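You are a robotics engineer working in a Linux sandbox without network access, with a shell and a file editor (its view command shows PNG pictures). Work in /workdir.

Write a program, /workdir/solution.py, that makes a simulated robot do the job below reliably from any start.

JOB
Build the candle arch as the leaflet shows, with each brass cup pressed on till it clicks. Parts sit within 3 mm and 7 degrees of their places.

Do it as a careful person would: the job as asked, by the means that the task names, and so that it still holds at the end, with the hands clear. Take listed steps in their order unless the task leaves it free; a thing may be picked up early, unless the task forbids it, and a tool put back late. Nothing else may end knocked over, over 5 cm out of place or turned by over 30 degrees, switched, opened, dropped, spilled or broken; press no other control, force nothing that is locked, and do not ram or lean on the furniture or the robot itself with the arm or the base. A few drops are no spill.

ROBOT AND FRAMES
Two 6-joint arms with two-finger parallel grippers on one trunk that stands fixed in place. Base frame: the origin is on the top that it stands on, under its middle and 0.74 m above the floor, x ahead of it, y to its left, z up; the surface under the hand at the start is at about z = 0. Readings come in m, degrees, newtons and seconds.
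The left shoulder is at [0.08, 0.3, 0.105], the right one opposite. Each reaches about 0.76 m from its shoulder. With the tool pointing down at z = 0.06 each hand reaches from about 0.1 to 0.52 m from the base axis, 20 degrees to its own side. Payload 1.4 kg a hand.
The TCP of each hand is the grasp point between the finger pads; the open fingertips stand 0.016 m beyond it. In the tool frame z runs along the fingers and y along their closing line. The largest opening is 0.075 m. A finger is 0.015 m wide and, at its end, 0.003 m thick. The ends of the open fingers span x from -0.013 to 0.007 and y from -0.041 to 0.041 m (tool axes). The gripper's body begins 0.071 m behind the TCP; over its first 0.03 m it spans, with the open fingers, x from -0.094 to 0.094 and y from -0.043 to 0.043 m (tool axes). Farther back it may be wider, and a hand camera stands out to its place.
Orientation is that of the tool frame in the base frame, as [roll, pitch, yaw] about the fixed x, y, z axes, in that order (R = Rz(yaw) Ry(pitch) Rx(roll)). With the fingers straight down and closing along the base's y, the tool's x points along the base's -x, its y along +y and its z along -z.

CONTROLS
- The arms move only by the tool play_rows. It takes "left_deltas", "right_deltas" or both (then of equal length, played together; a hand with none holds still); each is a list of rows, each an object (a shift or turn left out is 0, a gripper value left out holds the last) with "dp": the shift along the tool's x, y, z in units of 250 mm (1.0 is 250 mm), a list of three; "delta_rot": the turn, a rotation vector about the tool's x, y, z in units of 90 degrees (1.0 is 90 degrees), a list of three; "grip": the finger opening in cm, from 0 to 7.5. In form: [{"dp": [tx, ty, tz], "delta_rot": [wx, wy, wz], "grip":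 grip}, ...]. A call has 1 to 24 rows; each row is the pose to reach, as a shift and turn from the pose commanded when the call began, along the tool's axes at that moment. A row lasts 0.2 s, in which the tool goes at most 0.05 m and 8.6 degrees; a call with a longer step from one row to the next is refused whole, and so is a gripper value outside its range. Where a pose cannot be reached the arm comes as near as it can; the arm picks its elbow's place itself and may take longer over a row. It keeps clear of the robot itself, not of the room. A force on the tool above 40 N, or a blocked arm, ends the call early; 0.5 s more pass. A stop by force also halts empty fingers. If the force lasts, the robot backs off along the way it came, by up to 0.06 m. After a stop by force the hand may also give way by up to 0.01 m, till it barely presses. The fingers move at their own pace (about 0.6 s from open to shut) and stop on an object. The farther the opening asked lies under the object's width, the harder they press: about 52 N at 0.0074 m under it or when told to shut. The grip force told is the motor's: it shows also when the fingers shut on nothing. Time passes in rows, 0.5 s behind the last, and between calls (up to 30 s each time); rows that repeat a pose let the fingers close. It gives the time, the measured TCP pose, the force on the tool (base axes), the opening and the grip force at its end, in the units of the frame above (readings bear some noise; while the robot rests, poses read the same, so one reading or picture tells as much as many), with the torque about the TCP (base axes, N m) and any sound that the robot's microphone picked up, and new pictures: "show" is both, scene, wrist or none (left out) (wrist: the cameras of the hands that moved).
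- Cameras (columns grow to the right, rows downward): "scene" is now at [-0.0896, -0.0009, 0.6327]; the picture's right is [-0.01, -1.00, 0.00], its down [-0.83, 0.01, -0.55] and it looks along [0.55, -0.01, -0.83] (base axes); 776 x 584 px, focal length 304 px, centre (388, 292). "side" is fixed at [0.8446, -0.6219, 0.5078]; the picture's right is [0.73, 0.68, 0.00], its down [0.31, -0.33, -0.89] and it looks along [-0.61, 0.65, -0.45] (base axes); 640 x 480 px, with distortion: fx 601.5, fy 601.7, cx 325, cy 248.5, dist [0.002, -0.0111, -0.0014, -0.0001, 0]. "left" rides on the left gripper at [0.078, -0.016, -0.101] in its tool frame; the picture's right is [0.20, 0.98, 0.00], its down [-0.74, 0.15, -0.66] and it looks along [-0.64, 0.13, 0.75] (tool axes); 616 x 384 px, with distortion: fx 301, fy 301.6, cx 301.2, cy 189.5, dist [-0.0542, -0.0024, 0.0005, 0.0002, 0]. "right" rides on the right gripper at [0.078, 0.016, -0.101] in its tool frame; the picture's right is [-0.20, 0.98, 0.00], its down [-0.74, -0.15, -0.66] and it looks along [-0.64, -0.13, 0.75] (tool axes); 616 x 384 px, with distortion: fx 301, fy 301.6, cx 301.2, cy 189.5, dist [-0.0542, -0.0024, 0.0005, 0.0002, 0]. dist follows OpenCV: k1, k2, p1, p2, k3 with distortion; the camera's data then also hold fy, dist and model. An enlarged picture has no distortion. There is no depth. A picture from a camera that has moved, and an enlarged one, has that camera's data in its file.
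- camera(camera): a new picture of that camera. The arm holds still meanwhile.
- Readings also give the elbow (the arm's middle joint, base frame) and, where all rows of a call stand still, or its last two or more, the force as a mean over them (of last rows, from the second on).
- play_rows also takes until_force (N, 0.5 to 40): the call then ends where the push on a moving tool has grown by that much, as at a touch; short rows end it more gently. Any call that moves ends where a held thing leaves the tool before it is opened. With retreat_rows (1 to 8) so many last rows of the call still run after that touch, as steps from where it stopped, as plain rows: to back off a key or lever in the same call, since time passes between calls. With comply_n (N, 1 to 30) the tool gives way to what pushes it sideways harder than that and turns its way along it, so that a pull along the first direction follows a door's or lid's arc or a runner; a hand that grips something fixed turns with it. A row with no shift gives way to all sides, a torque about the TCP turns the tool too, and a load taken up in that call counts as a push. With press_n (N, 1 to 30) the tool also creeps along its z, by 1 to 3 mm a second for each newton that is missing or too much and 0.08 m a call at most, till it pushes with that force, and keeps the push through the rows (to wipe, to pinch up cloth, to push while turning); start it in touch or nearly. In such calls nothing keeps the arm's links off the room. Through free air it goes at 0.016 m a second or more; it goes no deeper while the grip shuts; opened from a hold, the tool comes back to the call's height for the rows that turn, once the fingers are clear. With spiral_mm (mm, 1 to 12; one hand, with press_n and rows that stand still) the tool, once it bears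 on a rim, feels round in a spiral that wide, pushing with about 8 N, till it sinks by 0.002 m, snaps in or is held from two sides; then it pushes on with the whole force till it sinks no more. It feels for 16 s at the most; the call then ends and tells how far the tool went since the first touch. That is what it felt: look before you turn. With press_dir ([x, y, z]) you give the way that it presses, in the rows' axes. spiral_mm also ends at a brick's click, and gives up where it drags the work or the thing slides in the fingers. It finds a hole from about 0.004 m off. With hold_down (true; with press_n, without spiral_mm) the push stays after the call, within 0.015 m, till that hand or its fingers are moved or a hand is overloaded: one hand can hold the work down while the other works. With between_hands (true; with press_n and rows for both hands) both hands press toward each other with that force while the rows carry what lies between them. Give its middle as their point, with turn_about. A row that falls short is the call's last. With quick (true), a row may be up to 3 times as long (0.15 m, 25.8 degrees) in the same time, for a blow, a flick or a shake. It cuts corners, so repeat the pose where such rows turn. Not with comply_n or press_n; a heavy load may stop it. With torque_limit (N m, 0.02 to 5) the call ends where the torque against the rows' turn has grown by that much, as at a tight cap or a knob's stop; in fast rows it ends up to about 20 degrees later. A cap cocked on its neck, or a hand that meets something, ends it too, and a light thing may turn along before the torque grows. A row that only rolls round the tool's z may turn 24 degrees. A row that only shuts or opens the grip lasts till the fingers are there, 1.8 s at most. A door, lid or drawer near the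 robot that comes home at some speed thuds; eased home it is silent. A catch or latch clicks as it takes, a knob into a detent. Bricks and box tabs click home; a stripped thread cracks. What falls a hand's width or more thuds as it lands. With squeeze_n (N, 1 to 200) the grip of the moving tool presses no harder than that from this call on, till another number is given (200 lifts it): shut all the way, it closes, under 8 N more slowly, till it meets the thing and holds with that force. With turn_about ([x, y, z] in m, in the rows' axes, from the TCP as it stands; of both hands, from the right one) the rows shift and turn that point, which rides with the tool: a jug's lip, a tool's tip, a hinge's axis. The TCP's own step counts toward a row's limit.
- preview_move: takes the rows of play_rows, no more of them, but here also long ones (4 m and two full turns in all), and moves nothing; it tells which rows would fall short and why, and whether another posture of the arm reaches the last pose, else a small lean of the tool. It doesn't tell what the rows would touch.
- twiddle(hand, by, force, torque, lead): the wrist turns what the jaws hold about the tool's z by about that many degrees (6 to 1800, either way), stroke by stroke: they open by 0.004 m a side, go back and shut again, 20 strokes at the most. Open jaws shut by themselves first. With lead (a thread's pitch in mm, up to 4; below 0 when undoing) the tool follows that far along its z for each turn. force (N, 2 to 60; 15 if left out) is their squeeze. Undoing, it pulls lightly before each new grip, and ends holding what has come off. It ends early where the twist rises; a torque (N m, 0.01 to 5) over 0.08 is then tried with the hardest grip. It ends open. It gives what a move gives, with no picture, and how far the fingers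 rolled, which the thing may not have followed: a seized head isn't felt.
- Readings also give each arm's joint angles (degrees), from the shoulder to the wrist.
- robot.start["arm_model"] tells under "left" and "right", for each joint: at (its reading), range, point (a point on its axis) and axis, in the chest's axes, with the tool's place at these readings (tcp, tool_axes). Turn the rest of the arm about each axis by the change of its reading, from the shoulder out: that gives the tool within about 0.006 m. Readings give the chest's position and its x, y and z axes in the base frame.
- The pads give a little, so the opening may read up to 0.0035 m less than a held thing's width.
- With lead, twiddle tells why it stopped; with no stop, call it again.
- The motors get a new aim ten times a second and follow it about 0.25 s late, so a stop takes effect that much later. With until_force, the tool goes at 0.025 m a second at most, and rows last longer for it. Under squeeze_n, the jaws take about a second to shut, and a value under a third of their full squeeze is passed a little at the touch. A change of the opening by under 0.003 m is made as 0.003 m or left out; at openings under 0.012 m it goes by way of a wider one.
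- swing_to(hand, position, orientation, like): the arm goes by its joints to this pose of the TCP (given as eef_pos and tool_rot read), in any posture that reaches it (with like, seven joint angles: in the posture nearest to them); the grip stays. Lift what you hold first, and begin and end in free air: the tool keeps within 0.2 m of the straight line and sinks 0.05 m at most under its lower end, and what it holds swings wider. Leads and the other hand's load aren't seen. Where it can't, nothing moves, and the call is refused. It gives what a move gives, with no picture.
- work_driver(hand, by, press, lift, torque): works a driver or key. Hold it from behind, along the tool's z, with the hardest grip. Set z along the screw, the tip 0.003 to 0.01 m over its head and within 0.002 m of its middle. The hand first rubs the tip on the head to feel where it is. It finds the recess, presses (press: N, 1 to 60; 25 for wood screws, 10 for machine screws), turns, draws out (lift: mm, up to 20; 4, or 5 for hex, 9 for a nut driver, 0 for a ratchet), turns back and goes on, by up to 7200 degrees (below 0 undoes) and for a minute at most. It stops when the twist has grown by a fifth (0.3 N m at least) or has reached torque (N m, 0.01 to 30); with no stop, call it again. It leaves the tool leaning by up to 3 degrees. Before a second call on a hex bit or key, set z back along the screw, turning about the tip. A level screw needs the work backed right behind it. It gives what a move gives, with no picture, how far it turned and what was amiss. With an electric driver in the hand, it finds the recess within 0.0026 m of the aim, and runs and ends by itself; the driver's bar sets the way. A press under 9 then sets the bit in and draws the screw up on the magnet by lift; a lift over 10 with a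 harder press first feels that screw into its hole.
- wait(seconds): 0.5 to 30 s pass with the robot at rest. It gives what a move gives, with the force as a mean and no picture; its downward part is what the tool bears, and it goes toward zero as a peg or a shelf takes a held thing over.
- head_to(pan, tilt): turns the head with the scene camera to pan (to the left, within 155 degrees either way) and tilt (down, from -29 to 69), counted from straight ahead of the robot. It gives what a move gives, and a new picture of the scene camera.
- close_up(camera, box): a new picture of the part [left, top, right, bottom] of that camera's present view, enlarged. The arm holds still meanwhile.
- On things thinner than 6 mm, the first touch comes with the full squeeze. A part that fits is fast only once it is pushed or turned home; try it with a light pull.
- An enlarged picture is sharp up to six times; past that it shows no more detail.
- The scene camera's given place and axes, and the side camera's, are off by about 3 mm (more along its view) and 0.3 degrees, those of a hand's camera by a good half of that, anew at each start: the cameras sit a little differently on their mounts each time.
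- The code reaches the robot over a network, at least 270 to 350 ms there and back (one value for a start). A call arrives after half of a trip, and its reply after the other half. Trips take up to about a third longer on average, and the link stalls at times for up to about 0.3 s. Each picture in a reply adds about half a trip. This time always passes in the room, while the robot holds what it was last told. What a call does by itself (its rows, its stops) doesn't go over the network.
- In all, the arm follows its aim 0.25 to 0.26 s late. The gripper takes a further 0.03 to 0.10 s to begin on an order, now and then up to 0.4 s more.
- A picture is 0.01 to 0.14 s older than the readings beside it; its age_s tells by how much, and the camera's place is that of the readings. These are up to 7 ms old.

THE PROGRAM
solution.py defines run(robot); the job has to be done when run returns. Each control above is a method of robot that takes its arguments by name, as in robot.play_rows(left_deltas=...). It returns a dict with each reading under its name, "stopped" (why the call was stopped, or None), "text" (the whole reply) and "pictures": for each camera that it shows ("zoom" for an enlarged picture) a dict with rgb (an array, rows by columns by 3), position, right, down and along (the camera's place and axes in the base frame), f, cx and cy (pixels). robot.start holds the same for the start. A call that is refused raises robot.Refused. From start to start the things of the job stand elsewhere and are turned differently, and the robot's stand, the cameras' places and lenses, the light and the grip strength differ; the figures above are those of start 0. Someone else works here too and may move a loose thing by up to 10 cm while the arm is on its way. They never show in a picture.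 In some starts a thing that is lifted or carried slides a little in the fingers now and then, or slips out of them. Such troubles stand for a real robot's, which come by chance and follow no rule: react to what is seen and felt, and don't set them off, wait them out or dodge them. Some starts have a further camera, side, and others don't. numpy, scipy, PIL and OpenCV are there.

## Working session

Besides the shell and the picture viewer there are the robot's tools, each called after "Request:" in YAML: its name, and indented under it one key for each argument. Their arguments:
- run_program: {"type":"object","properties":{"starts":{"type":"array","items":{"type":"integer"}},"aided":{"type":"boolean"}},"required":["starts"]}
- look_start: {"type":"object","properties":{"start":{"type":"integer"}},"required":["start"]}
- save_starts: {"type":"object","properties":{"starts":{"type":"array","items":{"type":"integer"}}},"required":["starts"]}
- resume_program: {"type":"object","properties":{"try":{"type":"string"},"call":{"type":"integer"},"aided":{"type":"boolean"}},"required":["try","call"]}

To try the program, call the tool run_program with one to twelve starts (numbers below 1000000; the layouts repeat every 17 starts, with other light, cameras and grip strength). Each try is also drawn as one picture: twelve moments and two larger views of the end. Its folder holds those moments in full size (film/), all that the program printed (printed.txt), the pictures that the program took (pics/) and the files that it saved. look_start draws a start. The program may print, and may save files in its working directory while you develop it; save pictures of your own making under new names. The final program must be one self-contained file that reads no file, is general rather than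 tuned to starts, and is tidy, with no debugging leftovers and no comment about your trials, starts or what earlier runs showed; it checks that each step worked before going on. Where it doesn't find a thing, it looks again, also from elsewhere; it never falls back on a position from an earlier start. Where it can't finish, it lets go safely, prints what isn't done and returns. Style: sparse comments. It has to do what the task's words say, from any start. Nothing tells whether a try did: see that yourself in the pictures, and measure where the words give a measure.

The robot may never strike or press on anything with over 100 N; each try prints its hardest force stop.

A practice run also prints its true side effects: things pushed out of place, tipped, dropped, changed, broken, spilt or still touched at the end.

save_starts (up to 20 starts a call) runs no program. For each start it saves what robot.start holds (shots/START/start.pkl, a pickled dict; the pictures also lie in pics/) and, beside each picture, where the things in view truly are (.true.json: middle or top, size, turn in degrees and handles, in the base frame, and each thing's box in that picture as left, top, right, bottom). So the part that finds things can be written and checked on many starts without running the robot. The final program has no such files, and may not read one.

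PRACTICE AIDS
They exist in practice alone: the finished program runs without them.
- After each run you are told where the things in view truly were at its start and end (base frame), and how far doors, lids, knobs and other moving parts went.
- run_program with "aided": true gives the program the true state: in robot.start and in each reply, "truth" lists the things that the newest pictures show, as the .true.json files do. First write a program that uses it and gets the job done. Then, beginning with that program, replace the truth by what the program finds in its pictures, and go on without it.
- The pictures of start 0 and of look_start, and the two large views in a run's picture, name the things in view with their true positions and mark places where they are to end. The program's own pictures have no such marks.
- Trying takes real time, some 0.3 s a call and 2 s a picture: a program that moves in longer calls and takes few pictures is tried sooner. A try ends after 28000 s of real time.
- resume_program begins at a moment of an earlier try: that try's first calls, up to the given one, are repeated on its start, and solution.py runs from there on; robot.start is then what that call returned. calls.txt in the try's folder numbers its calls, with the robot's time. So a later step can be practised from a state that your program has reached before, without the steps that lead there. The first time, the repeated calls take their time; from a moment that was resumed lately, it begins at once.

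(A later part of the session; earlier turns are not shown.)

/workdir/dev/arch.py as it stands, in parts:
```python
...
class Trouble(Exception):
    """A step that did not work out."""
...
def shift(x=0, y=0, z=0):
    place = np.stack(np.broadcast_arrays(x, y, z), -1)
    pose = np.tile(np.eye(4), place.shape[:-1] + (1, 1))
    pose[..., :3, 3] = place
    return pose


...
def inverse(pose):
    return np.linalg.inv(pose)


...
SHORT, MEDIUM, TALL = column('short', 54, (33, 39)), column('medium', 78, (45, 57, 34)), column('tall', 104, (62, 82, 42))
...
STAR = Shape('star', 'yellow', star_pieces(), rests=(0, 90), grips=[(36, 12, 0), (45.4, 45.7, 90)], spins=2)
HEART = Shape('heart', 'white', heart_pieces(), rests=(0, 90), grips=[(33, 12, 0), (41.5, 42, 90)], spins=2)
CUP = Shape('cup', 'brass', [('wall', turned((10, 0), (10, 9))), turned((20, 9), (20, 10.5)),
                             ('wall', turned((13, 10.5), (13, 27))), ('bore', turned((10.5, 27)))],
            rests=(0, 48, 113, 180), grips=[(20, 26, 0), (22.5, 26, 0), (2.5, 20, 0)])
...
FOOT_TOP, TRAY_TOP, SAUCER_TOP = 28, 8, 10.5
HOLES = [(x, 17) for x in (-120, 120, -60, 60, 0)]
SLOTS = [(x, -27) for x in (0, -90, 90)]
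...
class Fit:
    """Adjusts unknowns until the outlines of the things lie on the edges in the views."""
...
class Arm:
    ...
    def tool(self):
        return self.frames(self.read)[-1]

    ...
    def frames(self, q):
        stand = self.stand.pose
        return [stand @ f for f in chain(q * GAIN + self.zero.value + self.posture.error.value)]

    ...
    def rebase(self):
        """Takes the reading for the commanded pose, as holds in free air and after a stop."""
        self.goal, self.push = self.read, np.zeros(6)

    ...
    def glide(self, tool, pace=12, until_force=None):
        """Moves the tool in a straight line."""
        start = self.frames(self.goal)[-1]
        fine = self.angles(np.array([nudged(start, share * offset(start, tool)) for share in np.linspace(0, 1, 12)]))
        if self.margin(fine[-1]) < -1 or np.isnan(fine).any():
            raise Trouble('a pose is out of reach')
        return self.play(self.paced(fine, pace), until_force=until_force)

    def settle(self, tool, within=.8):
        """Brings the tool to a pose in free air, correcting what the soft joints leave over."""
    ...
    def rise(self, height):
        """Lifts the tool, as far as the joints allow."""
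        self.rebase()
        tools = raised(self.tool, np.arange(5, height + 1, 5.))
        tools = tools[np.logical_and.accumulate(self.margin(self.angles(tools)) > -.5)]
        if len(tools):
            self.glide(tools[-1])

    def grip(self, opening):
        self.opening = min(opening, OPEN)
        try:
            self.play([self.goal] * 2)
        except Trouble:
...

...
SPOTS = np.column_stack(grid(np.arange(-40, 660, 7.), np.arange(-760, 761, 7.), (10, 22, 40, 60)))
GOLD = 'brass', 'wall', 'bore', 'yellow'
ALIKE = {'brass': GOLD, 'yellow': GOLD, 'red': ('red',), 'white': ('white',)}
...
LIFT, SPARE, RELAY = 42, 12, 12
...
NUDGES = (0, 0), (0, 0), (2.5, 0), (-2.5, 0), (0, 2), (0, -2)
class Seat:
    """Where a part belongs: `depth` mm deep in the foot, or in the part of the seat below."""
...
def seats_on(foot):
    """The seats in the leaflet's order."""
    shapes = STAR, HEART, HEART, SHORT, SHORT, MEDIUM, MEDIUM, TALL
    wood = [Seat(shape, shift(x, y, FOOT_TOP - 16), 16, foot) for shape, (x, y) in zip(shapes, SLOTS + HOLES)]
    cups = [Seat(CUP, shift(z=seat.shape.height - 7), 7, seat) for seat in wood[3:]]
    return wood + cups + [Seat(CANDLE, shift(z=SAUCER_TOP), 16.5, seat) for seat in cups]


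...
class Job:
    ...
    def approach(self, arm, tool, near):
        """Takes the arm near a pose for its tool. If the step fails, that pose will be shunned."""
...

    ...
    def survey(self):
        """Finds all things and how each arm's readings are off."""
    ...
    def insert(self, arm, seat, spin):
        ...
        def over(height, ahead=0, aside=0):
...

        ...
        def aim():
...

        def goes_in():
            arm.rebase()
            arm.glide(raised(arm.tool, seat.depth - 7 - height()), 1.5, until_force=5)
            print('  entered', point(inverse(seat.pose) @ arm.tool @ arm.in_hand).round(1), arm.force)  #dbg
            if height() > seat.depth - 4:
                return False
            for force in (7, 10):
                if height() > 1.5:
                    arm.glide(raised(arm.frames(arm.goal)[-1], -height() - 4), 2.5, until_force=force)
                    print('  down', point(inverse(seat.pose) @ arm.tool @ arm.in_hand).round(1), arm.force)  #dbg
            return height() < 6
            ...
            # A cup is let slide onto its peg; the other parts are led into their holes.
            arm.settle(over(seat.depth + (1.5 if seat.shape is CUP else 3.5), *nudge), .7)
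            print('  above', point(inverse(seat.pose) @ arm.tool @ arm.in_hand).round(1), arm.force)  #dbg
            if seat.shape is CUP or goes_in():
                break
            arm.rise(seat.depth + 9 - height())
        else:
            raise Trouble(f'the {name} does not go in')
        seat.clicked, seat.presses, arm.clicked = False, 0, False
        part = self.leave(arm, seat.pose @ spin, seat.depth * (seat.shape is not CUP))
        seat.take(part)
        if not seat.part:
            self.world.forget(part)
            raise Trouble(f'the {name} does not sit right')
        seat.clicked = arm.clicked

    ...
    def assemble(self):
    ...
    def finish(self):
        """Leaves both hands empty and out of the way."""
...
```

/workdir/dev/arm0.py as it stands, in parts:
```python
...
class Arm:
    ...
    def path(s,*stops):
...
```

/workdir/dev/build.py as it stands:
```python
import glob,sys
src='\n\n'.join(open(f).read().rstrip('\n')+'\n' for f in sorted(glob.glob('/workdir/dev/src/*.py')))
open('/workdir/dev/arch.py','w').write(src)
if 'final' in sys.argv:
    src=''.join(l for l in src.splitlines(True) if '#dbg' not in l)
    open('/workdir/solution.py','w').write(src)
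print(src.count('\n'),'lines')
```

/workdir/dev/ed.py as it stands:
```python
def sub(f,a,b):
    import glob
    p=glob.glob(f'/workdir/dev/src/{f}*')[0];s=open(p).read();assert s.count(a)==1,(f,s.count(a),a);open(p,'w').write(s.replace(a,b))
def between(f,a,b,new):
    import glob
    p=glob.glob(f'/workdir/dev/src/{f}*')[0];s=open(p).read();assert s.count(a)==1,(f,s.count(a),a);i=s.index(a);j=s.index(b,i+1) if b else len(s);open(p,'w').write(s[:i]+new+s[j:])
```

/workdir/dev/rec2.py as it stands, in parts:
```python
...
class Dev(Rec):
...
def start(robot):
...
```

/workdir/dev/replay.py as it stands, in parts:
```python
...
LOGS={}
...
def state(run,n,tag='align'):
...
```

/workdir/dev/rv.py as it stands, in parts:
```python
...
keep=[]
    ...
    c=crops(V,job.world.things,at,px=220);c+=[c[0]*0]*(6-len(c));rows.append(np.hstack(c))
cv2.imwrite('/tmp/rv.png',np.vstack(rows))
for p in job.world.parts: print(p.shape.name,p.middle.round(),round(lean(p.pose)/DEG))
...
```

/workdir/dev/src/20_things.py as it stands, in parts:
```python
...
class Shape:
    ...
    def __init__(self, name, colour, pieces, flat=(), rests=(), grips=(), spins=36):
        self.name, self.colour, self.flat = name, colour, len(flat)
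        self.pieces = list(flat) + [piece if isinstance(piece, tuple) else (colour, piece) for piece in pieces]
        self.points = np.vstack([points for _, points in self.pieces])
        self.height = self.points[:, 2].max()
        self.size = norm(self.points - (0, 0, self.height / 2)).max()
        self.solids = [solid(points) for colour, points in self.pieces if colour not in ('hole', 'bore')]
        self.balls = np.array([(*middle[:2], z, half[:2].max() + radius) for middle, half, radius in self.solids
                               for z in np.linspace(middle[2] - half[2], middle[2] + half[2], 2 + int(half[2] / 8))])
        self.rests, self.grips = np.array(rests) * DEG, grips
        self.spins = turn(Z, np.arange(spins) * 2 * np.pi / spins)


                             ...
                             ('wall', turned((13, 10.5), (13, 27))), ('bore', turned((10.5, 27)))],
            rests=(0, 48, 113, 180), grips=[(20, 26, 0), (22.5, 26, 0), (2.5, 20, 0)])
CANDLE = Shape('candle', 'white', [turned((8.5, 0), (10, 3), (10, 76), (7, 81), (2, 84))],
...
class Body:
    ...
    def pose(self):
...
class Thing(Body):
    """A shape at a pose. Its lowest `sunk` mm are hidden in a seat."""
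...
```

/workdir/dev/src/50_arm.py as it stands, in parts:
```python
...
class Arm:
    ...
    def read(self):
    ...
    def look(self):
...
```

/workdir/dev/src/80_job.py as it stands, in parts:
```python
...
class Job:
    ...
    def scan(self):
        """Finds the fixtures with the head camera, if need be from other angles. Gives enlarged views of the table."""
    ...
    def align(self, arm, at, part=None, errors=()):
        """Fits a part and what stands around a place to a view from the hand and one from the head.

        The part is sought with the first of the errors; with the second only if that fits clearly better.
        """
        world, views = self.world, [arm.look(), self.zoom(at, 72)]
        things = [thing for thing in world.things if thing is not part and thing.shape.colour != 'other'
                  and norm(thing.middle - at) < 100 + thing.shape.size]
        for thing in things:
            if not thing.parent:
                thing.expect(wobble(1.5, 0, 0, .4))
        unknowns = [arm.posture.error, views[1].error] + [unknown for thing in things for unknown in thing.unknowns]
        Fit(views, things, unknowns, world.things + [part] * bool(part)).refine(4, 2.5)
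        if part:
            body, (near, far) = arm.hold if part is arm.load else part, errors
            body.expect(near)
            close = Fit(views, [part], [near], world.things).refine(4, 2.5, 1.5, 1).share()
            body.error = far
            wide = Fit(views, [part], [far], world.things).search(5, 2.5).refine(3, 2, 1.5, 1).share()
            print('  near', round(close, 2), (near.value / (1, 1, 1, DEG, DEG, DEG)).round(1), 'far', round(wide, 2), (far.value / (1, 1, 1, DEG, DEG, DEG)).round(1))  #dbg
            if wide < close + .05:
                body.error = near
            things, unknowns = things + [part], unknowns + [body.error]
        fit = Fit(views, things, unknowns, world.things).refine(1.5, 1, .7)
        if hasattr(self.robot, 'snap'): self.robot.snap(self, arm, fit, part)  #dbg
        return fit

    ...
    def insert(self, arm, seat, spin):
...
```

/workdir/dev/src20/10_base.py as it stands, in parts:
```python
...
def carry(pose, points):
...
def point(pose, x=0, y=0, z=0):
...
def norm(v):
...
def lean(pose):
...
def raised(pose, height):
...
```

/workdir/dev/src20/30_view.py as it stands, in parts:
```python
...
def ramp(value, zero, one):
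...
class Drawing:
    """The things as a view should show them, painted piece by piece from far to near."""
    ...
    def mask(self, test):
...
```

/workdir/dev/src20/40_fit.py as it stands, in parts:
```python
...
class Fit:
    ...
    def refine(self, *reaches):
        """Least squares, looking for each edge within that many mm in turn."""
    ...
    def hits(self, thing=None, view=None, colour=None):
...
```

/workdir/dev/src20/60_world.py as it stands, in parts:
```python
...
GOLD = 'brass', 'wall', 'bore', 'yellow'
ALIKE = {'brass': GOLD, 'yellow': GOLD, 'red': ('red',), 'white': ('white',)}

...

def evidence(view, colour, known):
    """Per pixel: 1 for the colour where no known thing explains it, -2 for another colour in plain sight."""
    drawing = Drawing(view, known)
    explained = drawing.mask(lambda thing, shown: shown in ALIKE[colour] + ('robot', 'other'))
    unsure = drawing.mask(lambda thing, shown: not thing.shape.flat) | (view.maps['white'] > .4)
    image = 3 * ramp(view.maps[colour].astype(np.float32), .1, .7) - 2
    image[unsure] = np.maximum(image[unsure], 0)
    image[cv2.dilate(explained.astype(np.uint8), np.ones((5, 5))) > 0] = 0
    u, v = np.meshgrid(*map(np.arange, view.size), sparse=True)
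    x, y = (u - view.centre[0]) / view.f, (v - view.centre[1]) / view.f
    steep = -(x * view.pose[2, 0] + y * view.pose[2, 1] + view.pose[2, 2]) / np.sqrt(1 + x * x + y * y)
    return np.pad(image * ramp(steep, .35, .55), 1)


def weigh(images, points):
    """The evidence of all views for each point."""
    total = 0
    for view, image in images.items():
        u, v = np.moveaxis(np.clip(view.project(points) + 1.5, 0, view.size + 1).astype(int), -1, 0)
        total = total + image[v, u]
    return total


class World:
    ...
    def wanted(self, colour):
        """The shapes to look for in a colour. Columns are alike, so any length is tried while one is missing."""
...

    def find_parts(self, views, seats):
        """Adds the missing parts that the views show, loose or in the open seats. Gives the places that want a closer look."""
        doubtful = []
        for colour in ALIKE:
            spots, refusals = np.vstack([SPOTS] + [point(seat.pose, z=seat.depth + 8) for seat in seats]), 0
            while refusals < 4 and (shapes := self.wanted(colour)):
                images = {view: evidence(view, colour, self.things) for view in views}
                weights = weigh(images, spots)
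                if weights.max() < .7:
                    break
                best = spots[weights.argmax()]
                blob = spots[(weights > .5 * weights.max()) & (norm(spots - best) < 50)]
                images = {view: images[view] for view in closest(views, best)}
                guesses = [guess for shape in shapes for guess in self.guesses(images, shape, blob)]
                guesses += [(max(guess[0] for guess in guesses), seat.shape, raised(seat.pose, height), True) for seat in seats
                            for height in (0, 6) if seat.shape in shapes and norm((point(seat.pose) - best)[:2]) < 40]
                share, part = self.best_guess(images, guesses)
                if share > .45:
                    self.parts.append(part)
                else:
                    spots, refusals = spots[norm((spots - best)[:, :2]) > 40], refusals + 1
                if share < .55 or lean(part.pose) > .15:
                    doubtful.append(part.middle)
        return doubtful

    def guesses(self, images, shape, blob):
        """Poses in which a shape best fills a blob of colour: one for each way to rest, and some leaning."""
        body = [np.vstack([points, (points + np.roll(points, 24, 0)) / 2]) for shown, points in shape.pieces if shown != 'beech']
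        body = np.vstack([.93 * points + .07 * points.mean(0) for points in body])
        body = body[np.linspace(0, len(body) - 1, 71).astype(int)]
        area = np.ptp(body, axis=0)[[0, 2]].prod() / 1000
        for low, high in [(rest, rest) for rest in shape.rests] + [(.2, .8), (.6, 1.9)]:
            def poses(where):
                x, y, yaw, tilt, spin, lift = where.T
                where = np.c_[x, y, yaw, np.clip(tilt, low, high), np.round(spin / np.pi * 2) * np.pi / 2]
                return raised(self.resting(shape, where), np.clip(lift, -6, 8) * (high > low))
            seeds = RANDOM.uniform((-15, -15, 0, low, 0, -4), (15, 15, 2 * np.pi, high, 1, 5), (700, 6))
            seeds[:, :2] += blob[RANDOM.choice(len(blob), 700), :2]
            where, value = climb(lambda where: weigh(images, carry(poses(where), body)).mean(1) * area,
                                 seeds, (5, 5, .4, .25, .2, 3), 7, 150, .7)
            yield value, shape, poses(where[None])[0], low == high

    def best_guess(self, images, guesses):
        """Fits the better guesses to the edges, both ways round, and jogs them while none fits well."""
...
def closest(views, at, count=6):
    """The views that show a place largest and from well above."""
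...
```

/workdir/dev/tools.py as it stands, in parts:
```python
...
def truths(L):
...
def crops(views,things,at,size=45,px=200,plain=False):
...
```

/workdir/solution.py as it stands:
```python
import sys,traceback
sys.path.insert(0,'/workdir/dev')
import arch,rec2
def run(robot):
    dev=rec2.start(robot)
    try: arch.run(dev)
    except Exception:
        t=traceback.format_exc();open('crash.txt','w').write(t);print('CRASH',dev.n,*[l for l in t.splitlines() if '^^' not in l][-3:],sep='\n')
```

```bash
cd /workdir/dev; export OMP_NUM_THREADS=1 OPENBLAS_NUM_THREADS=1; cp -r src src21; python3 - <<'E'
from ed import *
sub('20',"grips=[(20, 26, 0), (22.5, 26, 0), (2.5, 20, 0)]","grips=[(22, 26, 0), (20, 26, 0), (2.5, 20, 0)]")
sub('60',"'white': ('white',)}","'white': ('white', 'beech') + GOLD}")
between('60',"def evidence(view, colour, known):","def weigh(",'''def evidence(view, colour, known):
    """Per pixel: 1 in part-sized patches of the colour that no known thing explains, -2 for another colour in plain sight."""
    def widened(mask, size, how=cv2.MORPH_DILATE):
        return cv2.morphologyEx(mask.astype(np.uint8), how, np.ones((int(size * view.f / view.pose[2, 3] / 2) * 2 + 1,) * 2)) > 0
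    drawing = Drawing(view, known)
    explained = drawing.mask(lambda thing, shown: shown in ALIKE[colour] + ('robot', 'other'))
    unsure = drawing.mask(lambda thing, shown: not thing.shape.flat) | (view.maps['white'] > .4)
    image = 3 * ramp(view.maps[colour].astype(np.float32), .1, .7) - 2
    image[unsure] = np.maximum(image[unsure], 0)
    image[widened(explained, 3)] = 0
    patches = (image > 0) & ~widened(widened(image > 0, 60, cv2.MORPH_OPEN), 60)
    image[(image > 0) & ~widened(patches, 4, cv2.MORPH_OPEN)] = 0
    u, v = np.meshgrid(*map(np.arange, view.size), sparse=True)
    x, y = (u - view.centre[0]) / view.f, (v - view.centre[1]) / view.f
    steep = -(x * view.pose[2, 0] + y * view.pose[2, 1] + view.pose[2, 2]) / np.sqrt(1 + x * x + y * y)
    return np.pad(image * ramp(steep, .35, .55), 1)


''')
between('60',"    def find_parts(self, views, seats):","    def guesses(",'''    def find_parts(self, views, seats):
        """Adds the missing parts that the views show, loose or in the open seats. Gives the places that want a closer look."""
        doubtful, spots = [], np.vstack([SPOTS] + [point(seat.pose, z=seat.depth + 8) for seat in seats])
        for colour in ALIKE:
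            promise, refusals = np.where(np.arange(len(spots)) < len(SPOTS), 1, 2), 0
            while refusals < 6 and (shapes := self.wanted(colour)):
                images = {view: evidence(view, colour, self.things) for view in views}
                weights = weigh(images, spots) * promise
                if weights.max() < .7:
                    break
                best = spots[weights.argmax()]
                blob = spots[(weights > .4 * weights.max()) & (norm(spots - best) < 50)]
                images = {view: images[view] for view in closest(views, best)}
                guesses = [guess for shape in shapes for guess in self.guesses(images, shape, blob)]
                guesses += [(max(guess[0] for guess in guesses), seat.shape, raised(seat.pose, height), True) for seat in seats
                            for height in (0, 6) if seat.shape in shapes and norm((point(seat.pose) - best)[:2]) < 40]
                share, part = self.best_guess(images, guesses)
                filled = weigh(images, carry(part.pose, part.shape.skin[part.shape.skin[:, 2] > part.sunk])).mean() / len(images)
                print('   filled', round(filled, 2), len(images), best)  #dbg
                if share > .45 and filled > .15:
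                    self.parts.append(part)
                else:
                    promise, refusals = promise * (norm((spots - best)[:, :2]) > 40), refusals + 1
                if filled > -.5 and (share < .55 or lean(part.pose) > .15):
                    doubtful.append(part.middle)
        return doubtful

''')
between('60',"        body = [np.vstack([points, (points + np.roll","        for low, high in",'''        area = np.ptp(shape.skin, axis=0)[[0, 2]].prod() / 1000
''')
sub('60',"carry(poses(where), body)","carry(poses(where), shape.skin)")
sub('20',"""        self.rests, self.grips =""","""        skin = [np.vstack([points, (points + np.roll(points, 24, 0)) / 2]) for colour, points in self.pieces if colour != 'beech']
        skin = np.vstack([.93 * points + .07 * points.mean(0) for points in skin])
        self.skin = skin[np.linspace(0, len(skin) - 1, 71).astype(int)]
        self.rests, self.grips =""")
sub('80',"""            close = Fit(views, [part], [near], world.things).refine(4, 2.5, 1.5, 1).share()
""","""            fit = Fit(views, [part], [near], world.things).refine(4, 2.5, 1.5, 1)
            close, in_both = fit.share(), all(len(fit.hits(view=view)) > 15 for view in views)
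""")
sub('80',"if wide < close + .05:","if wide < close + (.05 if in_both else .2):")
E
python3 build.py; python3 rv.py 021_start139 97 "[(420,-189,33)]" | sed 's/np.float64//g' | cut -c1-200; for n in 159 177 220 290; do echo == $n; python3 rv.py 021_start139 $n "[(420,-189,33)]" 2>&1| sed 's/np.float64//g' | cut -c1-200 | grep -v "^candle\|^cup\|^short\|^medium\|^tall"; done
```

```text
1686 lines
[97, 159, 177, 220, 290, 346, 409, 474, 517, 524, 529, 537, 547, 556, 565, 574]
   BEST heart [385.6  45.1  49. ] 90 [((0.72), (56.0), 90), ((0.7), (52.6), 2), ((0.71), (52.4), 2), ((0.77), (51.6), 2)] 6
   filled 0.46 2 [383.81  43.19  36.  ]
search: missing [] looks at [[386.0, 45.0, 49.0]]
diverged ('camera', 'play_rows', 105)
heart [270. 264.  34.] 0
tall column [338. 344.  60.] 0
candle [ 410. -190.   50.] 0
candle [ 410. -238.   50.] 0
candle [ 410. -286.   50.] 0
candle [ 410. -334.   50.] 0
candle [ 410. -382.   50.] 0
cup [ 236. -192.   21.] 1
cup [ 359. -362.   22.] 1
cup [ 142. -241.   14.] 1
cup [ 213. -358.   14.] 1
medium column [247. 214.  39.] 0
short column [385. 346.  35.] 0
medium column [421. 445.  47.] 0
cup [ 312. -153.   17.] 28
short column [311. 447.  35.] 1
star [295.  46.  43.] 1
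heart [386.  45.  49.] 90
== 159
[97, 159, 177, 220, 290, 346, 409, 474, 517, 524, 529, 537, 547, 556, 565, 574]
    travel left 30 [ 5. 40.] 5.0 7.2
   BEST heart [359.8  45.4  44. ] 2 [((0.78), (62.9), 2), ((0.74), (60.1), 90), ((0.71), (54.6), 2), ((0.75), (50.6), 2)] 6
   filled 0.66 2 [359.86  43.21  36.  ]
search: missing [] looks at [[360.0, 45.0, 44.0]]
diverged ('close_up', 'play_rows', 169)
star [271.  46.  43.] 2
heart [ 420. -189.   33.] 18
heart [360.  45.  44.] 2
== 177
[97, 159, 177, 220, 290, 346, 409, 474, 517, 524, 529, 537, 547, 556, 565, 574]
    travel left 12 [-1. 40.] -1.0 6.0
   BEST heart [359.8  45.4  44. ] 2 [((0.8), (65.1), 2), ((0.77), (61.5), 90), ((0.7), (53.8), 2), ((0.76), (51.0), 2)] 6
   filled 0.44 3 [359.89  43.16  36.  ]
search: missing [] looks at [[360.0, 45.0, 44.0]]
diverged ('camera', 'play_rows', 188)
star [271.  46.  43.] 1
heart [ 151. -157.   15.] 71
heart [360.  45.  44.] 2
== 220
[97, 159, 177, 220, 290, 346, 409, 474, 517, 524, 529, 537, 547, 556, 565, 574]
   BEST heart [359.8  45.4  44. ] 2 [((0.79), (63.9), 2), ((0.76), (60.4), 90), ((0.66), (52.0), 2), ((0.75), (50.0), 2)] 6
   filled 0.44 3 [359.9   43.13  36.  ]
search: missing [] looks at [[360.0, 45.0, 44.0]]
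diverged ('camera', 'play_rows', 229)
star [271.  46.  43.] 1
heart [ 151. -157.   15.] 71
heart [360.  45.  44.] 2
== 290
[97, 159, 177, 220, 290, 346, 409, 474, 517, 524, 529, 537, 547, 556, 565, 574]
   BEST heart [359.8  45.4  44. ] 2 [((0.79), (64.4), 2), ((0.7), (54.2), 2), ((0.72), (53.9), 90), ((0.76), (50.8), 2)] 6
   filled 0.43 3 [359.9   43.13  36.  ]
search: missing [] looks at [[360.0, 45.0, 44.0]]
diverged ('camera', 'play_rows', 299)
star [271.  46.  43.] 1
heart [ 151. -157.   15.] 71
heart [360.  45.  44.] 2
```

```bash
cd /workdir/dev; export OMP_NUM_THREADS=1 OPENBLAS_NUM_THREADS=1; cat > /tmp/a.py <<'E'
import sys;sys.path.insert(0,'/workdir/dev')
from replay import *
job,args=state('021_start139',97,'review')
A.print=lambda *a:0
V=job.scan();seat=[s for s in job.seats if not s.part][0]
part=Thing(HEART,seat.pose,sunk=16)
V=closest(V+[job.scene],part.middle)
print(job.foot.pose.round(2),part.middle,[ (t['name'],t['centre'],t['yaw'],t['tilt']) for t in truths(job.robot.L[90:104]) if 'heart' in t['name'] or 'foot' in t['name']])
c=crops(V[:1],job.world.things+[part],part.middle,px=500)+crops(V[:1],[],part.middle,px=500,plain=True)
job,args=state('021_start139',93)
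arm,at,part,err=args
v=arm.look();part.put(seat.pose)
c+=crops([v],job.world.things,part.middle,px=500)
cv2.imwrite('/tmp/rv.png',np.hstack(c))
E
python3 /tmp/a.py
```

```text
[[ -1.    -0.03   0.   292.99]
 [  0.03  -1.     0.    19.07]
 [  0.     0.     1.     0.  ]
 [  0.     0.     0.     1.  ]] [383.81  43.19  38.  ] [('candle arch foot', [0.293, 0.02, 0.014], 178.0, 0), ('wooden heart', [0.383, 0.044, 0.04], 178.0, 0), ('wooden heart', [0.27, 0.265, 0.034], -90.0, 0), ('wooden heart', [0.384, 0.044, 0.04], 178.0, 0)]
```

View /tmp/rv.png

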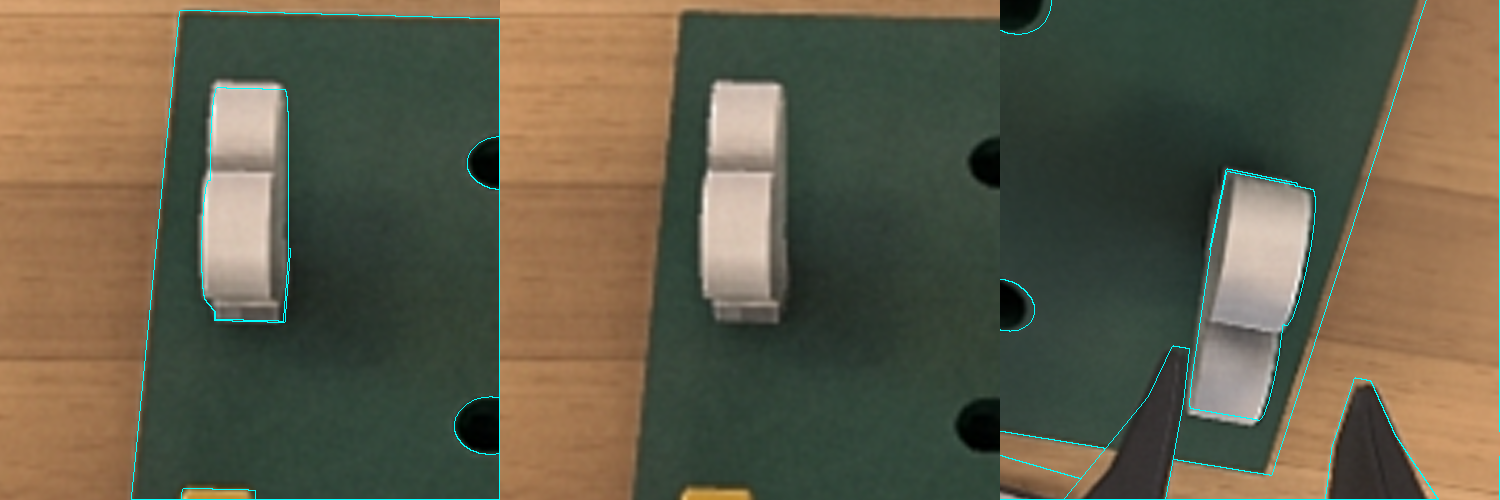

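```bash
cd /workdir/dev; export OMP_NUM_THREADS=1 OPENBLAS_NUM_THREADS=1; python3 - <<'E'
from ed import *
between('80',"    shapes = STAR, HEART, HEART, SHORT","    return wood + cups",'''    plates = [Seat(shape, shift(x, y, FOOT_TOP - 14), 14, foot) for shape, (x, y) in zip((STAR, HEART, HEART), SLOTS)]
    columns = [Seat(shape, shift(x, y, FOOT_TOP - 16), 16, foot) for shape, (x, y) in zip((SHORT, SHORT, MEDIUM, MEDIUM, TALL), HOLES)]
    cups = [Seat(CUP, shift(z=seat.shape.height - 7), 7, seat) for seat in columns]
''')
sub('80',"return wood + cups +","return plates + columns + cups +")
between('80',"        def goes_in():","        seat.clicked, seat.presses, arm.clicked = False, 0, False",'''        def lower(goal, force, pace=1.5):
            stopped = arm.glide(raised(arm.frames(arm.goal)[-1], goal - height()), pace, until_force=force)
            print('  lowered', goal, force, stopped, point(inverse(seat.pose) @ arm.tool @ arm.in_hand).round(1), arm.force)  #dbg
            return stopped

        def goes_in():
            arm.rebase()
            if seat.shape is CUP:
                for _ in range(3):
                    if height() < 3.5 or lower(2.5, 3, 1):
                        break
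                if height() > 4:
                    return False
                lower(-1.5, 4, 1)
                return True
            for force in (5, 9):
                if height() > seat.depth - 4:
                    lower(seat.depth - 7, force)
            for force in (7, 10):
                if seat.depth - 4 > height() > 1.5:
                    lower(-4, force, 2.5)
            return height() < 6
        self.approach(arm, over(0), over(LIFT))
        aim()
        for nudge in NUDGES:
            arm.settle(over(seat.depth + 9), 1.2)
            aim()
            arm.settle(over(seat.depth + 3, *nudge), .7)
            print('  above', point(inverse(seat.pose) @ arm.tool @ arm.in_hand).round(1), arm.force)  #dbg
            if goes_in():
                break
            arm.rise(seat.depth + 9 - height())
        else:
            raise Trouble(f'the {name} does not go in')
        if hasattr(self.robot, 'cycle'): self.robot.cycle(self, arm, seat, over, height, goes_in, aim)  #dbg
''')
E
python3 build.py; cat rec.py | head -50; cat > exp_cycle.py <<'E'
import sys,traceback
sys.path.insert(0,'/workdir/dev')
import arch,rec2,numpy as np
from arch import *
R=np.random.default_rng()
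def cycle(s,job,arm,seat,over,height,goes_in,aim):
    if seat.shape is not CUP: return
    for k in range(14):
        load=arm.load;arm.load=None
        arm.grip(arm.width+4);arm.grip(0);arm.load=load
        arm.rise(17)
        if k%3==2: arm.settle(over(16),1.2);aim()
        off=R.normal(size=2)*1.2
        for j in range(6):
            arm.settle(over(10,*off),.7)
            arch.print('CYC',k,j,off.round(1),point(inverse(seat.pose)@arm.tool@arm.in_hand).round(1))
            if goes_in(): break
            arch.print('BLOCKED');arm.rise(16-height());arm.settle(over(16),1.2);aim();off=np.array(NUDGES[j])
        else: raise Trouble('cycle failed')
def run(robot):
    rec2.Dev.cycle=cycle
    dev=rec2.start(robot)
    job=Job(dev)
    job.seats=job.seats[3:13]
    try:
        job.survey();job.assemble();job.finish()
    except Exception:
        t=traceback.format_exc();open('crash.txt','w').write(t);print('CRASH',dev.n,*[l for l in t.splitlines() if '^^' not in l][-2:],sep='\n')
E
python3 - <<'E'
from ed import *
E
grep -n "snap" rec2.py rec.py | head; cp exp_cycle.py ../solution.py
```

```text
1697 lines
import pickle,cv2,numpy as np,time
def pack(r):
    r=dict(r);P={}
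    for k,p in r.get('pictures',{}).items():
        p=dict(p);p['rgb']=cv2.imencode('.png',p['rgb'],[cv2.IMWRITE_PNG_COMPRESSION,1])[1];P[k]=p
    r['pictures']=P;return r
def unpack(r):
    r=dict(r);r['pictures']={k:dict(p,rgb=cv2.imdecode(p['rgb'],1)) for k,p in r['pictures'].items()};return r
class Rec:
    def __init__(s,robot):
        s._r=robot;s.start=robot.start;s.Refused=robot.Refused;s.f=open('log.pkl','wb');s.tag='';s.n=0
        s.put('start',{},robot.start)
    def put(s,n,kw,r): pickle.dump((n,kw,pack(r) if isinstance(r,dict) else r,s.tag),s.f);s.f.flush()
    def __getattr__(s,n):
        def call(**kw):
            s.n+=1
            try: r=getattr(s._r,n)(**kw)
            except s.Refused as e:
                s.put(n,kw,str(e));raise
            s.put(n,kw,r);return r
        return call
def load(path,raw=False):
    L=[];f=open(path if path.endswith('.pkl') else path+'/log.pkl','rb')
    while True:
        try: n,kw,r,t=pickle.load(f)
        except (EOFError,pickle.UnpicklingError): return L
        L.append((n,kw,unpack(r) if isinstance(r,dict) and not raw else r,t))
class Dev(Rec):
    k=0
    def snap(s,view,fit):
        from tools import overlay
        s.k+=1
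        im=overlay(view,fit.scene,2);cv2.imwrite(f'fit{s.k:03d}_c{s.n}.jpg',im,[cv2.IMWRITE_JPEG_QUALITY,90]);print(f'    [fit{s.k:03d} call {s.n}]')
rec2.py:23:    def snap(s,job,arm,fit,part):
rec.py:30:    def snap(s,view,fit):
```

```bash
cd /workdir/dev; python3 - <<'E'
s=open('exp_cycle.py').read()
s=s.replace("        load=arm.load;arm.load=None\n        arm.grip(arm.width+4);arm.grip(0);arm.load=load\n","        load=arm.load;home=over(.7);arm.load=None\n        arm.grip(arm.width+4);arm.grip(arm.width+8);arm.settle(home,1.5);arm.grip(0);arm.load=load\n")
open('exp_cycle.py','w').write(s)
E
cp exp_cycle.py ../solution.py
```

```text
(no output)
```

Request:
run_program:
  starts: [153,154,157,158,161,164]
  aided: true

```text
start 153: the program ran to its end; ended at 708 s after 404 calls; force stops 0; side effects: arch cup4 is still touched; picture: runs/022_start153/film.png
truly, at the start (base frame, m): candle arch foot middle [0.35, 0.021, 0.014], turned -85.0 degrees; short column middle [0.396, 0.473, 0.027], turned 143.0 degrees; medium column middle [0.328, 0.192, 0.029], turned 3.0 degrees; tall column middle [0.34, 0.345, 0.06], turned -90.0 degrees; medium column middle [0.367, 0.265, 0.047], turned 146.0 degrees; short column middle [0.239, 0.215, 0.027], turned 50.0 degrees; wooden heart middle [0.272, 0.425, 0.034], turned -90.0 degrees; wooden star middle [0.272, 0.345, 0.039], turned -90.0 degrees; wooden heart middle [0.272, 0.265, 0.034], turned -90.0 degrees; arch candle middle [0.422, -0.187, 0.052], turned -93.0 degrees; arch candle middle [0.419, -0.235, 0.052], turned -93.0 degrees; arch candle middle [0.417, -0.283, 0.052], turned -93.0 degrees; arch candle middle [0.414, -0.331, 0.052], turned -93.0 degrees; arch candle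 middle [0.412, -0.379, 0.052], turned -93.0 degrees; brass candle cup middle [0.279, -0.194, 0.022], turned -93.0 degrees; brass candle cup middle [0.16, -0.371, 0.014], turned -97.0 degrees
truly, at the end (base frame, m): candle arch foot middle [0.362, 0.021, 0.014], turned -82.0 degrees; short column middle [0.363, 0.142, 0.039], turned 122.0 degrees; medium column middle [0.354, -0.057, 0.039], turned -57.0 degrees; tall column middle [0.048, 0.096, 0.011], turned -102.0 degrees; medium column middle [0.149, -0.037, 0.011], turned 146.0 degrees; short column middle [0.382, -0.146, 0.011], turned 91.0 degrees; wooden heart middle [0.272, 0.425, 0.034], turned -90.0 degrees; wooden star middle [0.272, 0.345, 0.039], turned -90.0 degrees; wooden heart middle [0.272, 0.265, 0.034], turned -90.0 degrees; arch candle middle [0.422, -0.187, 0.052], turned -93.0 degrees; arch candle middle [0.419, -0.235, 0.052], turned -93.0 degrees; arch candle middle [0.417, -0.283, 0.052], turned -93.0 degrees; arch candle middle [0.414, -0.331, 0.052], turned -93.0 degrees; arch candle middle [0.412, -0.379, 0.052], turned -93.0 degrees; brass candle cup middle [0.363, 0.142, 0.072], turned -45.0 degrees; brass candle cup middle [0.16, -0.371, 0.014], turned -97.0 degrees
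CRASH
404
    raise Trouble(f'the {thing.shape.name} is not where it was')
arch.Trouble: the short column is not where it was

start 154: the program ran to its end; ended at 189 s after 78 calls; force stops 0; side effects: none; picture: runs/022_start154/film.png
truly, at the start (base frame, m): candle arch foot middle [0.324, -0.069, 0.014], turned -93.0 degrees; short column middle [0.356, 0.226, 0.035], turned 132.0 degrees; medium column middle [0.419, 0.128, 0.039], turned -140.0 degrees; tall column middle [0.335, 0.283, 0.06], turned -90.0 degrees; medium column middle [0.421, 0.371, 0.047], turned 133.0 degrees; short column middle [0.363, 0.326, 0.035], turned -6.0 degrees; wooden heart middle [0.267, 0.363, 0.034], turned -90.0 degrees; wooden star middle [0.267, 0.283, 0.039], turned -90.0 degrees; wooden heart middle [0.267, 0.203, 0.034], turned -90.0 degrees; arch candle middle [0.41, -0.289, 0.052], turned -90.0 degrees; arch candle middle [0.41, -0.337, 0.052], turned -90.0 degrees; arch candle middle [0.41, -0.385, 0.052], turned -90.0 degrees; arch candle middle [0.41, -0.433, 0.052], turned -90.0 degrees; arch candle middle [0.41, -0.481, 0.052], turned -90.0 degrees; brass candle cup middle [0.255, -0.267, 0.022], turned -113.0 degrees; brass candle cup middle [0.195, -0.34, 0.014], turned -128.0 degrees
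truly, at the end (base frame, m): candle arch foot middle [0.324, -0.069, 0.014], turned -93.0 degrees; short column middle [0.346, 0.05, 0.039], turned 101.0 degrees; medium column middle [0.419, 0.128, 0.039], turned -140.0 degrees; tall column middle [0.335, 0.283, 0.06], turned -90.0 degrees; medium column middle [0.421, 0.371, 0.047], turned 133.0 degrees; short column middle [0.414, 0.296, 0.02], turned 79.0 degrees; wooden heart middle [0.267, 0.363, 0.034], turned -90.0 degrees; wooden star middle [0.267, 0.283, 0.039], turned -90.0 degrees; wooden heart middle [0.267, 0.203, 0.034], turned -90.0 degrees; arch candle middle [0.41, -0.289, 0.052], turned -90.0 degrees; arch candle middle [0.41, -0.337, 0.052], turned -90.0 degrees; arch candle middle [0.41, -0.385, 0.052], turned -90.0 degrees; arch candle middle [0.41, -0.433, 0.052], turned -90.0 degrees; arch candle middle [0.41, -0.481, 0.052], turned -90.0 degrees; brass candle cup middle [0.255, -0.267, 0.022], turned -113.0 degrees; brass candle cup middle [0.195, -0.34, 0.014], turned -128.0 degrees
CRASH
78
    raise Trouble(f'the {self.load.shape.name} left the fingers')
arch.Trouble: the short column left the fingers

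start 157: the program ran to its end; ended at 478 s after 283 calls; force stops 0; side effects: arch cup4 is still touched; picture: runs/022_start157/film.png
truly, at the start (base frame, m): candle arch foot middle [0.287, -0.001, 0.014], turned -172.0 degrees; short column middle [0.352, 0.317, 0.035], turned -106.0 degrees; medium column middle [0.409, 0.271, 0.047], turned 114.0 degrees; tall column middle [0.341, 0.36, 0.06], turned -93.0 degrees; medium column middle [0.337, 0.401, 0.047], turned 145.0 degrees; short column middle [0.375, 0.214, 0.027], turned -31.0 degrees; wooden heart middle [0.278, 0.444, 0.034], turned -93.0 degrees; wooden star middle [0.273, 0.364, 0.039], turned -93.0 degrees; wooden heart middle [0.268, 0.284, 0.034], turned -93.0 degrees; arch candle middle [0.41, -0.189, 0.052], turned -90.0 degrees; arch candle middle [0.41, -0.237, 0.052], turned -90.0 degrees; arch candle middle [0.41, -0.285, 0.052], turned -90.0 degrees; arch candle middle [0.41, -0.333, 0.052], turned -90.0 degrees; arch candle middle [0.41, -0.381, 0.052], turned -90.0 degrees; brass candle cup middle [0.256, -0.17, 0.022], turned 76.0 degrees; brass candle cup middle [0.243, -0.289, 0.022], turned 38.0 degrees
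truly, at the end (base frame, m): candle arch foot middle [0.287, -0.001, 0.014], turned -172.0 degrees; short column middle [0.17, -0.035, 0.039], turned -135.0 degrees; medium column middle [0.349, -0.01, 0.051], turned 72.0 degrees; tall column middle [0.289, -0.018, 0.064], turned -152.0 degrees; medium column middle [0.23, -0.026, 0.051], turned 16.0 degrees; short column middle [0.407, -0.001, 0.039], turned -49.0 degrees; wooden heart middle [0.278, 0.444, 0.034], turned -93.0 degrees; wooden star middle [0.273, 0.364, 0.039], turned -93.0 degrees; wooden heart middle [0.268, 0.284, 0.034], turned -93.0 degrees; arch candle middle [0.41, -0.189, 0.052], turned -90.0 degrees; arch candle middle [0.41, -0.237, 0.052], turned -90.0 degrees; arch candle middle [0.41, -0.285, 0.052], turned -90.0 degrees; arch candle middle [0.41, -0.333, 0.052], turned -90.0 degrees; arch candle middle [0.41, -0.381, 0.052], turned -90.0 degrees; brass candle cup middle [0.256, -0.17, 0.022], turned 76.0 degrees; brass candle cup middle [0.243, -0.289, 0.022], turned 38.0 degrees
CRASH
283
    raise Trouble('a pose is out of reach')
arch.Trouble: a pose is out of reach

start 158: the program ran to its end; ended at 822 s after 542 calls; force stops 0; side effects: arch cup2 is still touched; picture: runs/022_start158/film.png
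truly, at the start (base frame, m): candle arch foot middle [0.341, 0.042, 0.014], turned -94.0 degrees; short column middle [0.395, 0.23, 0.035], turned 19.0 degrees; medium column middle [0.437, 0.433, 0.047], turned 41.0 degrees; tall column middle [0.34, 0.345, 0.06], turned -90.0 degrees; medium column middle [0.411, 0.345, 0.047], turned -170.0 degrees; short column middle [0.228, 0.47, 0.027], turned 173.0 degrees; wooden heart middle [0.272, 0.425, 0.034], turned -90.0 degrees; wooden star middle [0.272, 0.345, 0.039], turned -90.0 degrees; wooden heart middle [0.272, 0.265, 0.034], turned -90.0 degrees; arch candle middle [0.41, -0.189, 0.052], turned -90.0 degrees; arch candle middle [0.41, -0.237, 0.052], turned -90.0 degrees; arch candle middle [0.41, -0.285, 0.052], turned -90.0 degrees; arch candle middle [0.41, -0.333, 0.052], turned -90.0 degrees; arch candle middle [0.41, -0.381, 0.052], turned -90.0 degrees; brass candle cup middle [0.324, -0.168, 0.022], turned -148.0 degrees; brass candle cup middle [0.181, -0.306, 0.014], turned 130.0 degrees
truly, at the end (base frame, m): candle arch foot middle [0.341, 0.042, 0.014], turned -94.0 degrees; short column middle [0.35, -0.079, 0.039], turned -27.0 degrees; medium column middle [0.354, -0.02, 0.051], turned -32.0 degrees; tall column middle [0.358, 0.041, 0.064], turned -133.0 degrees; medium column middle [0.362, 0.1, 0.051], turned 143.0 degrees; short column middle [0.366, 0.161, 0.039], turned 84.0 degrees; wooden heart middle [0.272, 0.425, 0.034], turned -90.0 degrees; wooden star middle [0.272, 0.345, 0.039], turned -90.0 degrees; wooden heart middle [0.272, 0.265, 0.034], turned -90.0 degrees; arch candle middle [0.41, -0.189, 0.052], turned -90.0 degrees; arch candle middle [0.41, -0.237,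 0.052], turned -90.0 degrees; arch candle middle [0.41, -0.285, 0.052], turned -90.0 degrees; arch candle middle [0.41, -0.333, 0.052], turned -90.0 degrees; arch candle middle [0.41, -0.381, 0.052], turned -90.0 degrees; brass candle cup middle [0.366, 0.161, 0.072], turned -109.0 degrees; brass candle cup middle [0.181, -0.306, 0.014], turned 130.0 degrees
CRASH
542
    raise Trouble(f'the {name} sits badly in the fingers')
arch.Trouble: the cup sits badly in the fingers

start 161: the program ran to its end; ended at 182 s after 66 calls; force stops 0; side effects: none; picture: runs/022_start161/film.png
truly, at the start (base frame, m): candle arch foot middle [0.295, 0.057, 0.014], turned 140.0 degrees; short column middle [0.368, 0.395, 0.035], turned -15.0 degrees; medium column middle [0.389, 0.267, 0.047], turned 50.0 degrees; tall column middle [0.34, 0.345, 0.06], turned -90.0 degrees; medium column middle [0.313, 0.414, 0.047], turned 142.0 degrees; short column middle [0.413, 0.348, 0.035], turned 7.0 degrees; wooden heart middle [0.272, 0.425, 0.034], turned -90.0 degrees; wooden star middle [0.272, 0.345, 0.039], turned -90.0 degrees; wooden heart middle [0.272, 0.265, 0.034], turned -90.0 degrees; arch candle middle [0.41, -0.189, 0.052], turned -90.0 degrees; arch candle middle [0.41, -0.237, 0.052], turned -90.0 degrees; arch candle middle [0.41, -0.285, 0.052], turned -90.0 degrees; arch candle middle [0.41, -0.333, 0.052], turned -90.0 degrees; arch candle middle [0.41, -0.381, 0.052], turned -90.0 degrees; brass candle cup middle [0.257, -0.182, 0.022], turned 144.0 degrees; brass candle cup middle [0.155, -0.297, 0.014], turned 111.0 degrees
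truly, at the end (base frame, m): candle arch foot middle [0.295, 0.057, 0.014], turned 140.0 degrees; short column middle [0.368, 0.395, 0.035], turned -15.0 degrees; medium column middle [0.389, 0.267, 0.047], turned 50.0 degrees; tall column middle [0.34, 0.345, 0.06], turned -90.0 degrees; medium column middle [0.313, 0.414, 0.047], turned 142.0 degrees; short column middle [0.413, 0.348, 0.035], turned 7.0 degrees; wooden heart middle [0.272, 0.425, 0.034], turned -90.0 degrees; wooden star middle [0.272, 0.345, 0.039], turned -90.0 degrees; wooden heart middle [0.272, 0.265, 0.034], turned -90.0 degrees; arch candle middle [0.41, -0.189, 0.052], turned -90.0 degrees; arch candle middle [0.41, -0.237, 0.052], turned -90.0 degrees; arch candle middle [0.41, -0.285, 0.052], turned -90.0 degrees; arch candle middle [0.41, -0.333, 0.052], turned -90.0 degrees; arch candle middle [0.41, -0.381, 0.052], turned -90.0 degrees; brass candle cup middle [0.257, -0.182, 0.022], turned 144.0 degrees; brass candle cup middle [0.155, -0.297, 0.014], turned 111.0 degrees
CRASH
66
    raise Trouble(f'a {seat.shape.name} cannot be found')
arch.Trouble: a short column cannot be found

start 164: the program ran to its end; ended at 216 s after 74 calls; force stops 0; side effects: none; picture: runs/022_start164/film.png
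truly, at the start (base frame, m): candle arch foot middle [0.298, 0.219, 0.014], turned 134.0 degrees; short column middle [0.369, 0.605, 0.035], turned 71.0 degrees; medium column middle [0.384, 0.469, 0.047], turned -3.0 degrees; tall column middle [0.341, 0.541, 0.06], turned -96.0 degrees; medium column middle [0.391, 0.427, 0.047], turned 41.0 degrees; short column middle [0.401, 0.65, 0.035], turned 83.0 degrees; wooden heart middle [0.282, 0.628, 0.034], turned -96.0 degrees; wooden star middle [0.274, 0.548, 0.039], turned -96.0 degrees; wooden heart middle [0.265, 0.469, 0.034], turned -96.0 degrees; arch candle middle [0.4, 0.031, 0.052], turned -86.0 degrees; arch candle middle [0.403, -0.017, 0.052], turned -86.0 degrees; arch candle middle [0.407, -0.065, 0.052], turned -86.0 degrees; arch candle middle [0.411, -0.113, 0.052], turned -86.0 degrees; arch candle middle [0.415, -0.16, 0.052], turned -86.0 degrees; brass candle cup middle [0.259, 0.006, 0.022], turned -86.0 degrees; brass candle cup middle [0.091, -0.076, 0.014], turned 120.0 degrees
truly, at the end (base frame, m): candle arch foot middle [0.298, 0.219, 0.014], turned 134.0 degrees; short column middle [0.369, 0.605, 0.035], turned 71.0 degrees; medium column middle [0.384, 0.469, 0.047], turned -3.0 degrees; tall column middle [0.341, 0.541, 0.06], turned -96.0 degrees; medium column middle [0.391, 0.427, 0.047], turned 41.0 degrees; short column middle [0.401, 0.65, 0.035], turned 83.0 degrees; wooden heart middle [0.282, 0.628, 0.034], turned -96.0 degrees; wooden star middle [0.274, 0.548, 0.039], turned -96.0 degrees; wooden heart middle [0.265, 0.469, 0.034], turned -96.0 degrees; arch candle middle [0.4, 0.031, 0.052], turned -86.0 degrees; arch candle middle [0.403, -0.017, 0.052],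 turned -86.0 degrees; arch candle middle [0.407, -0.065, 0.052], turned -86.0 degrees; arch candle middle [0.411, -0.113, 0.052], turned -86.0 degrees; arch candle middle [0.415, -0.16, 0.052], turned -86.0 degrees; brass candle cup middle [0.259, 0.006, 0.022], turned -86.0 degrees; brass candle cup middle [0.091, -0.076, 0.014], turned 120.0 degrees
CRASH
74
    raise Trouble(f'a {seat.shape.name} cannot be found')
arch.Trouble: a short column cannot be found
```

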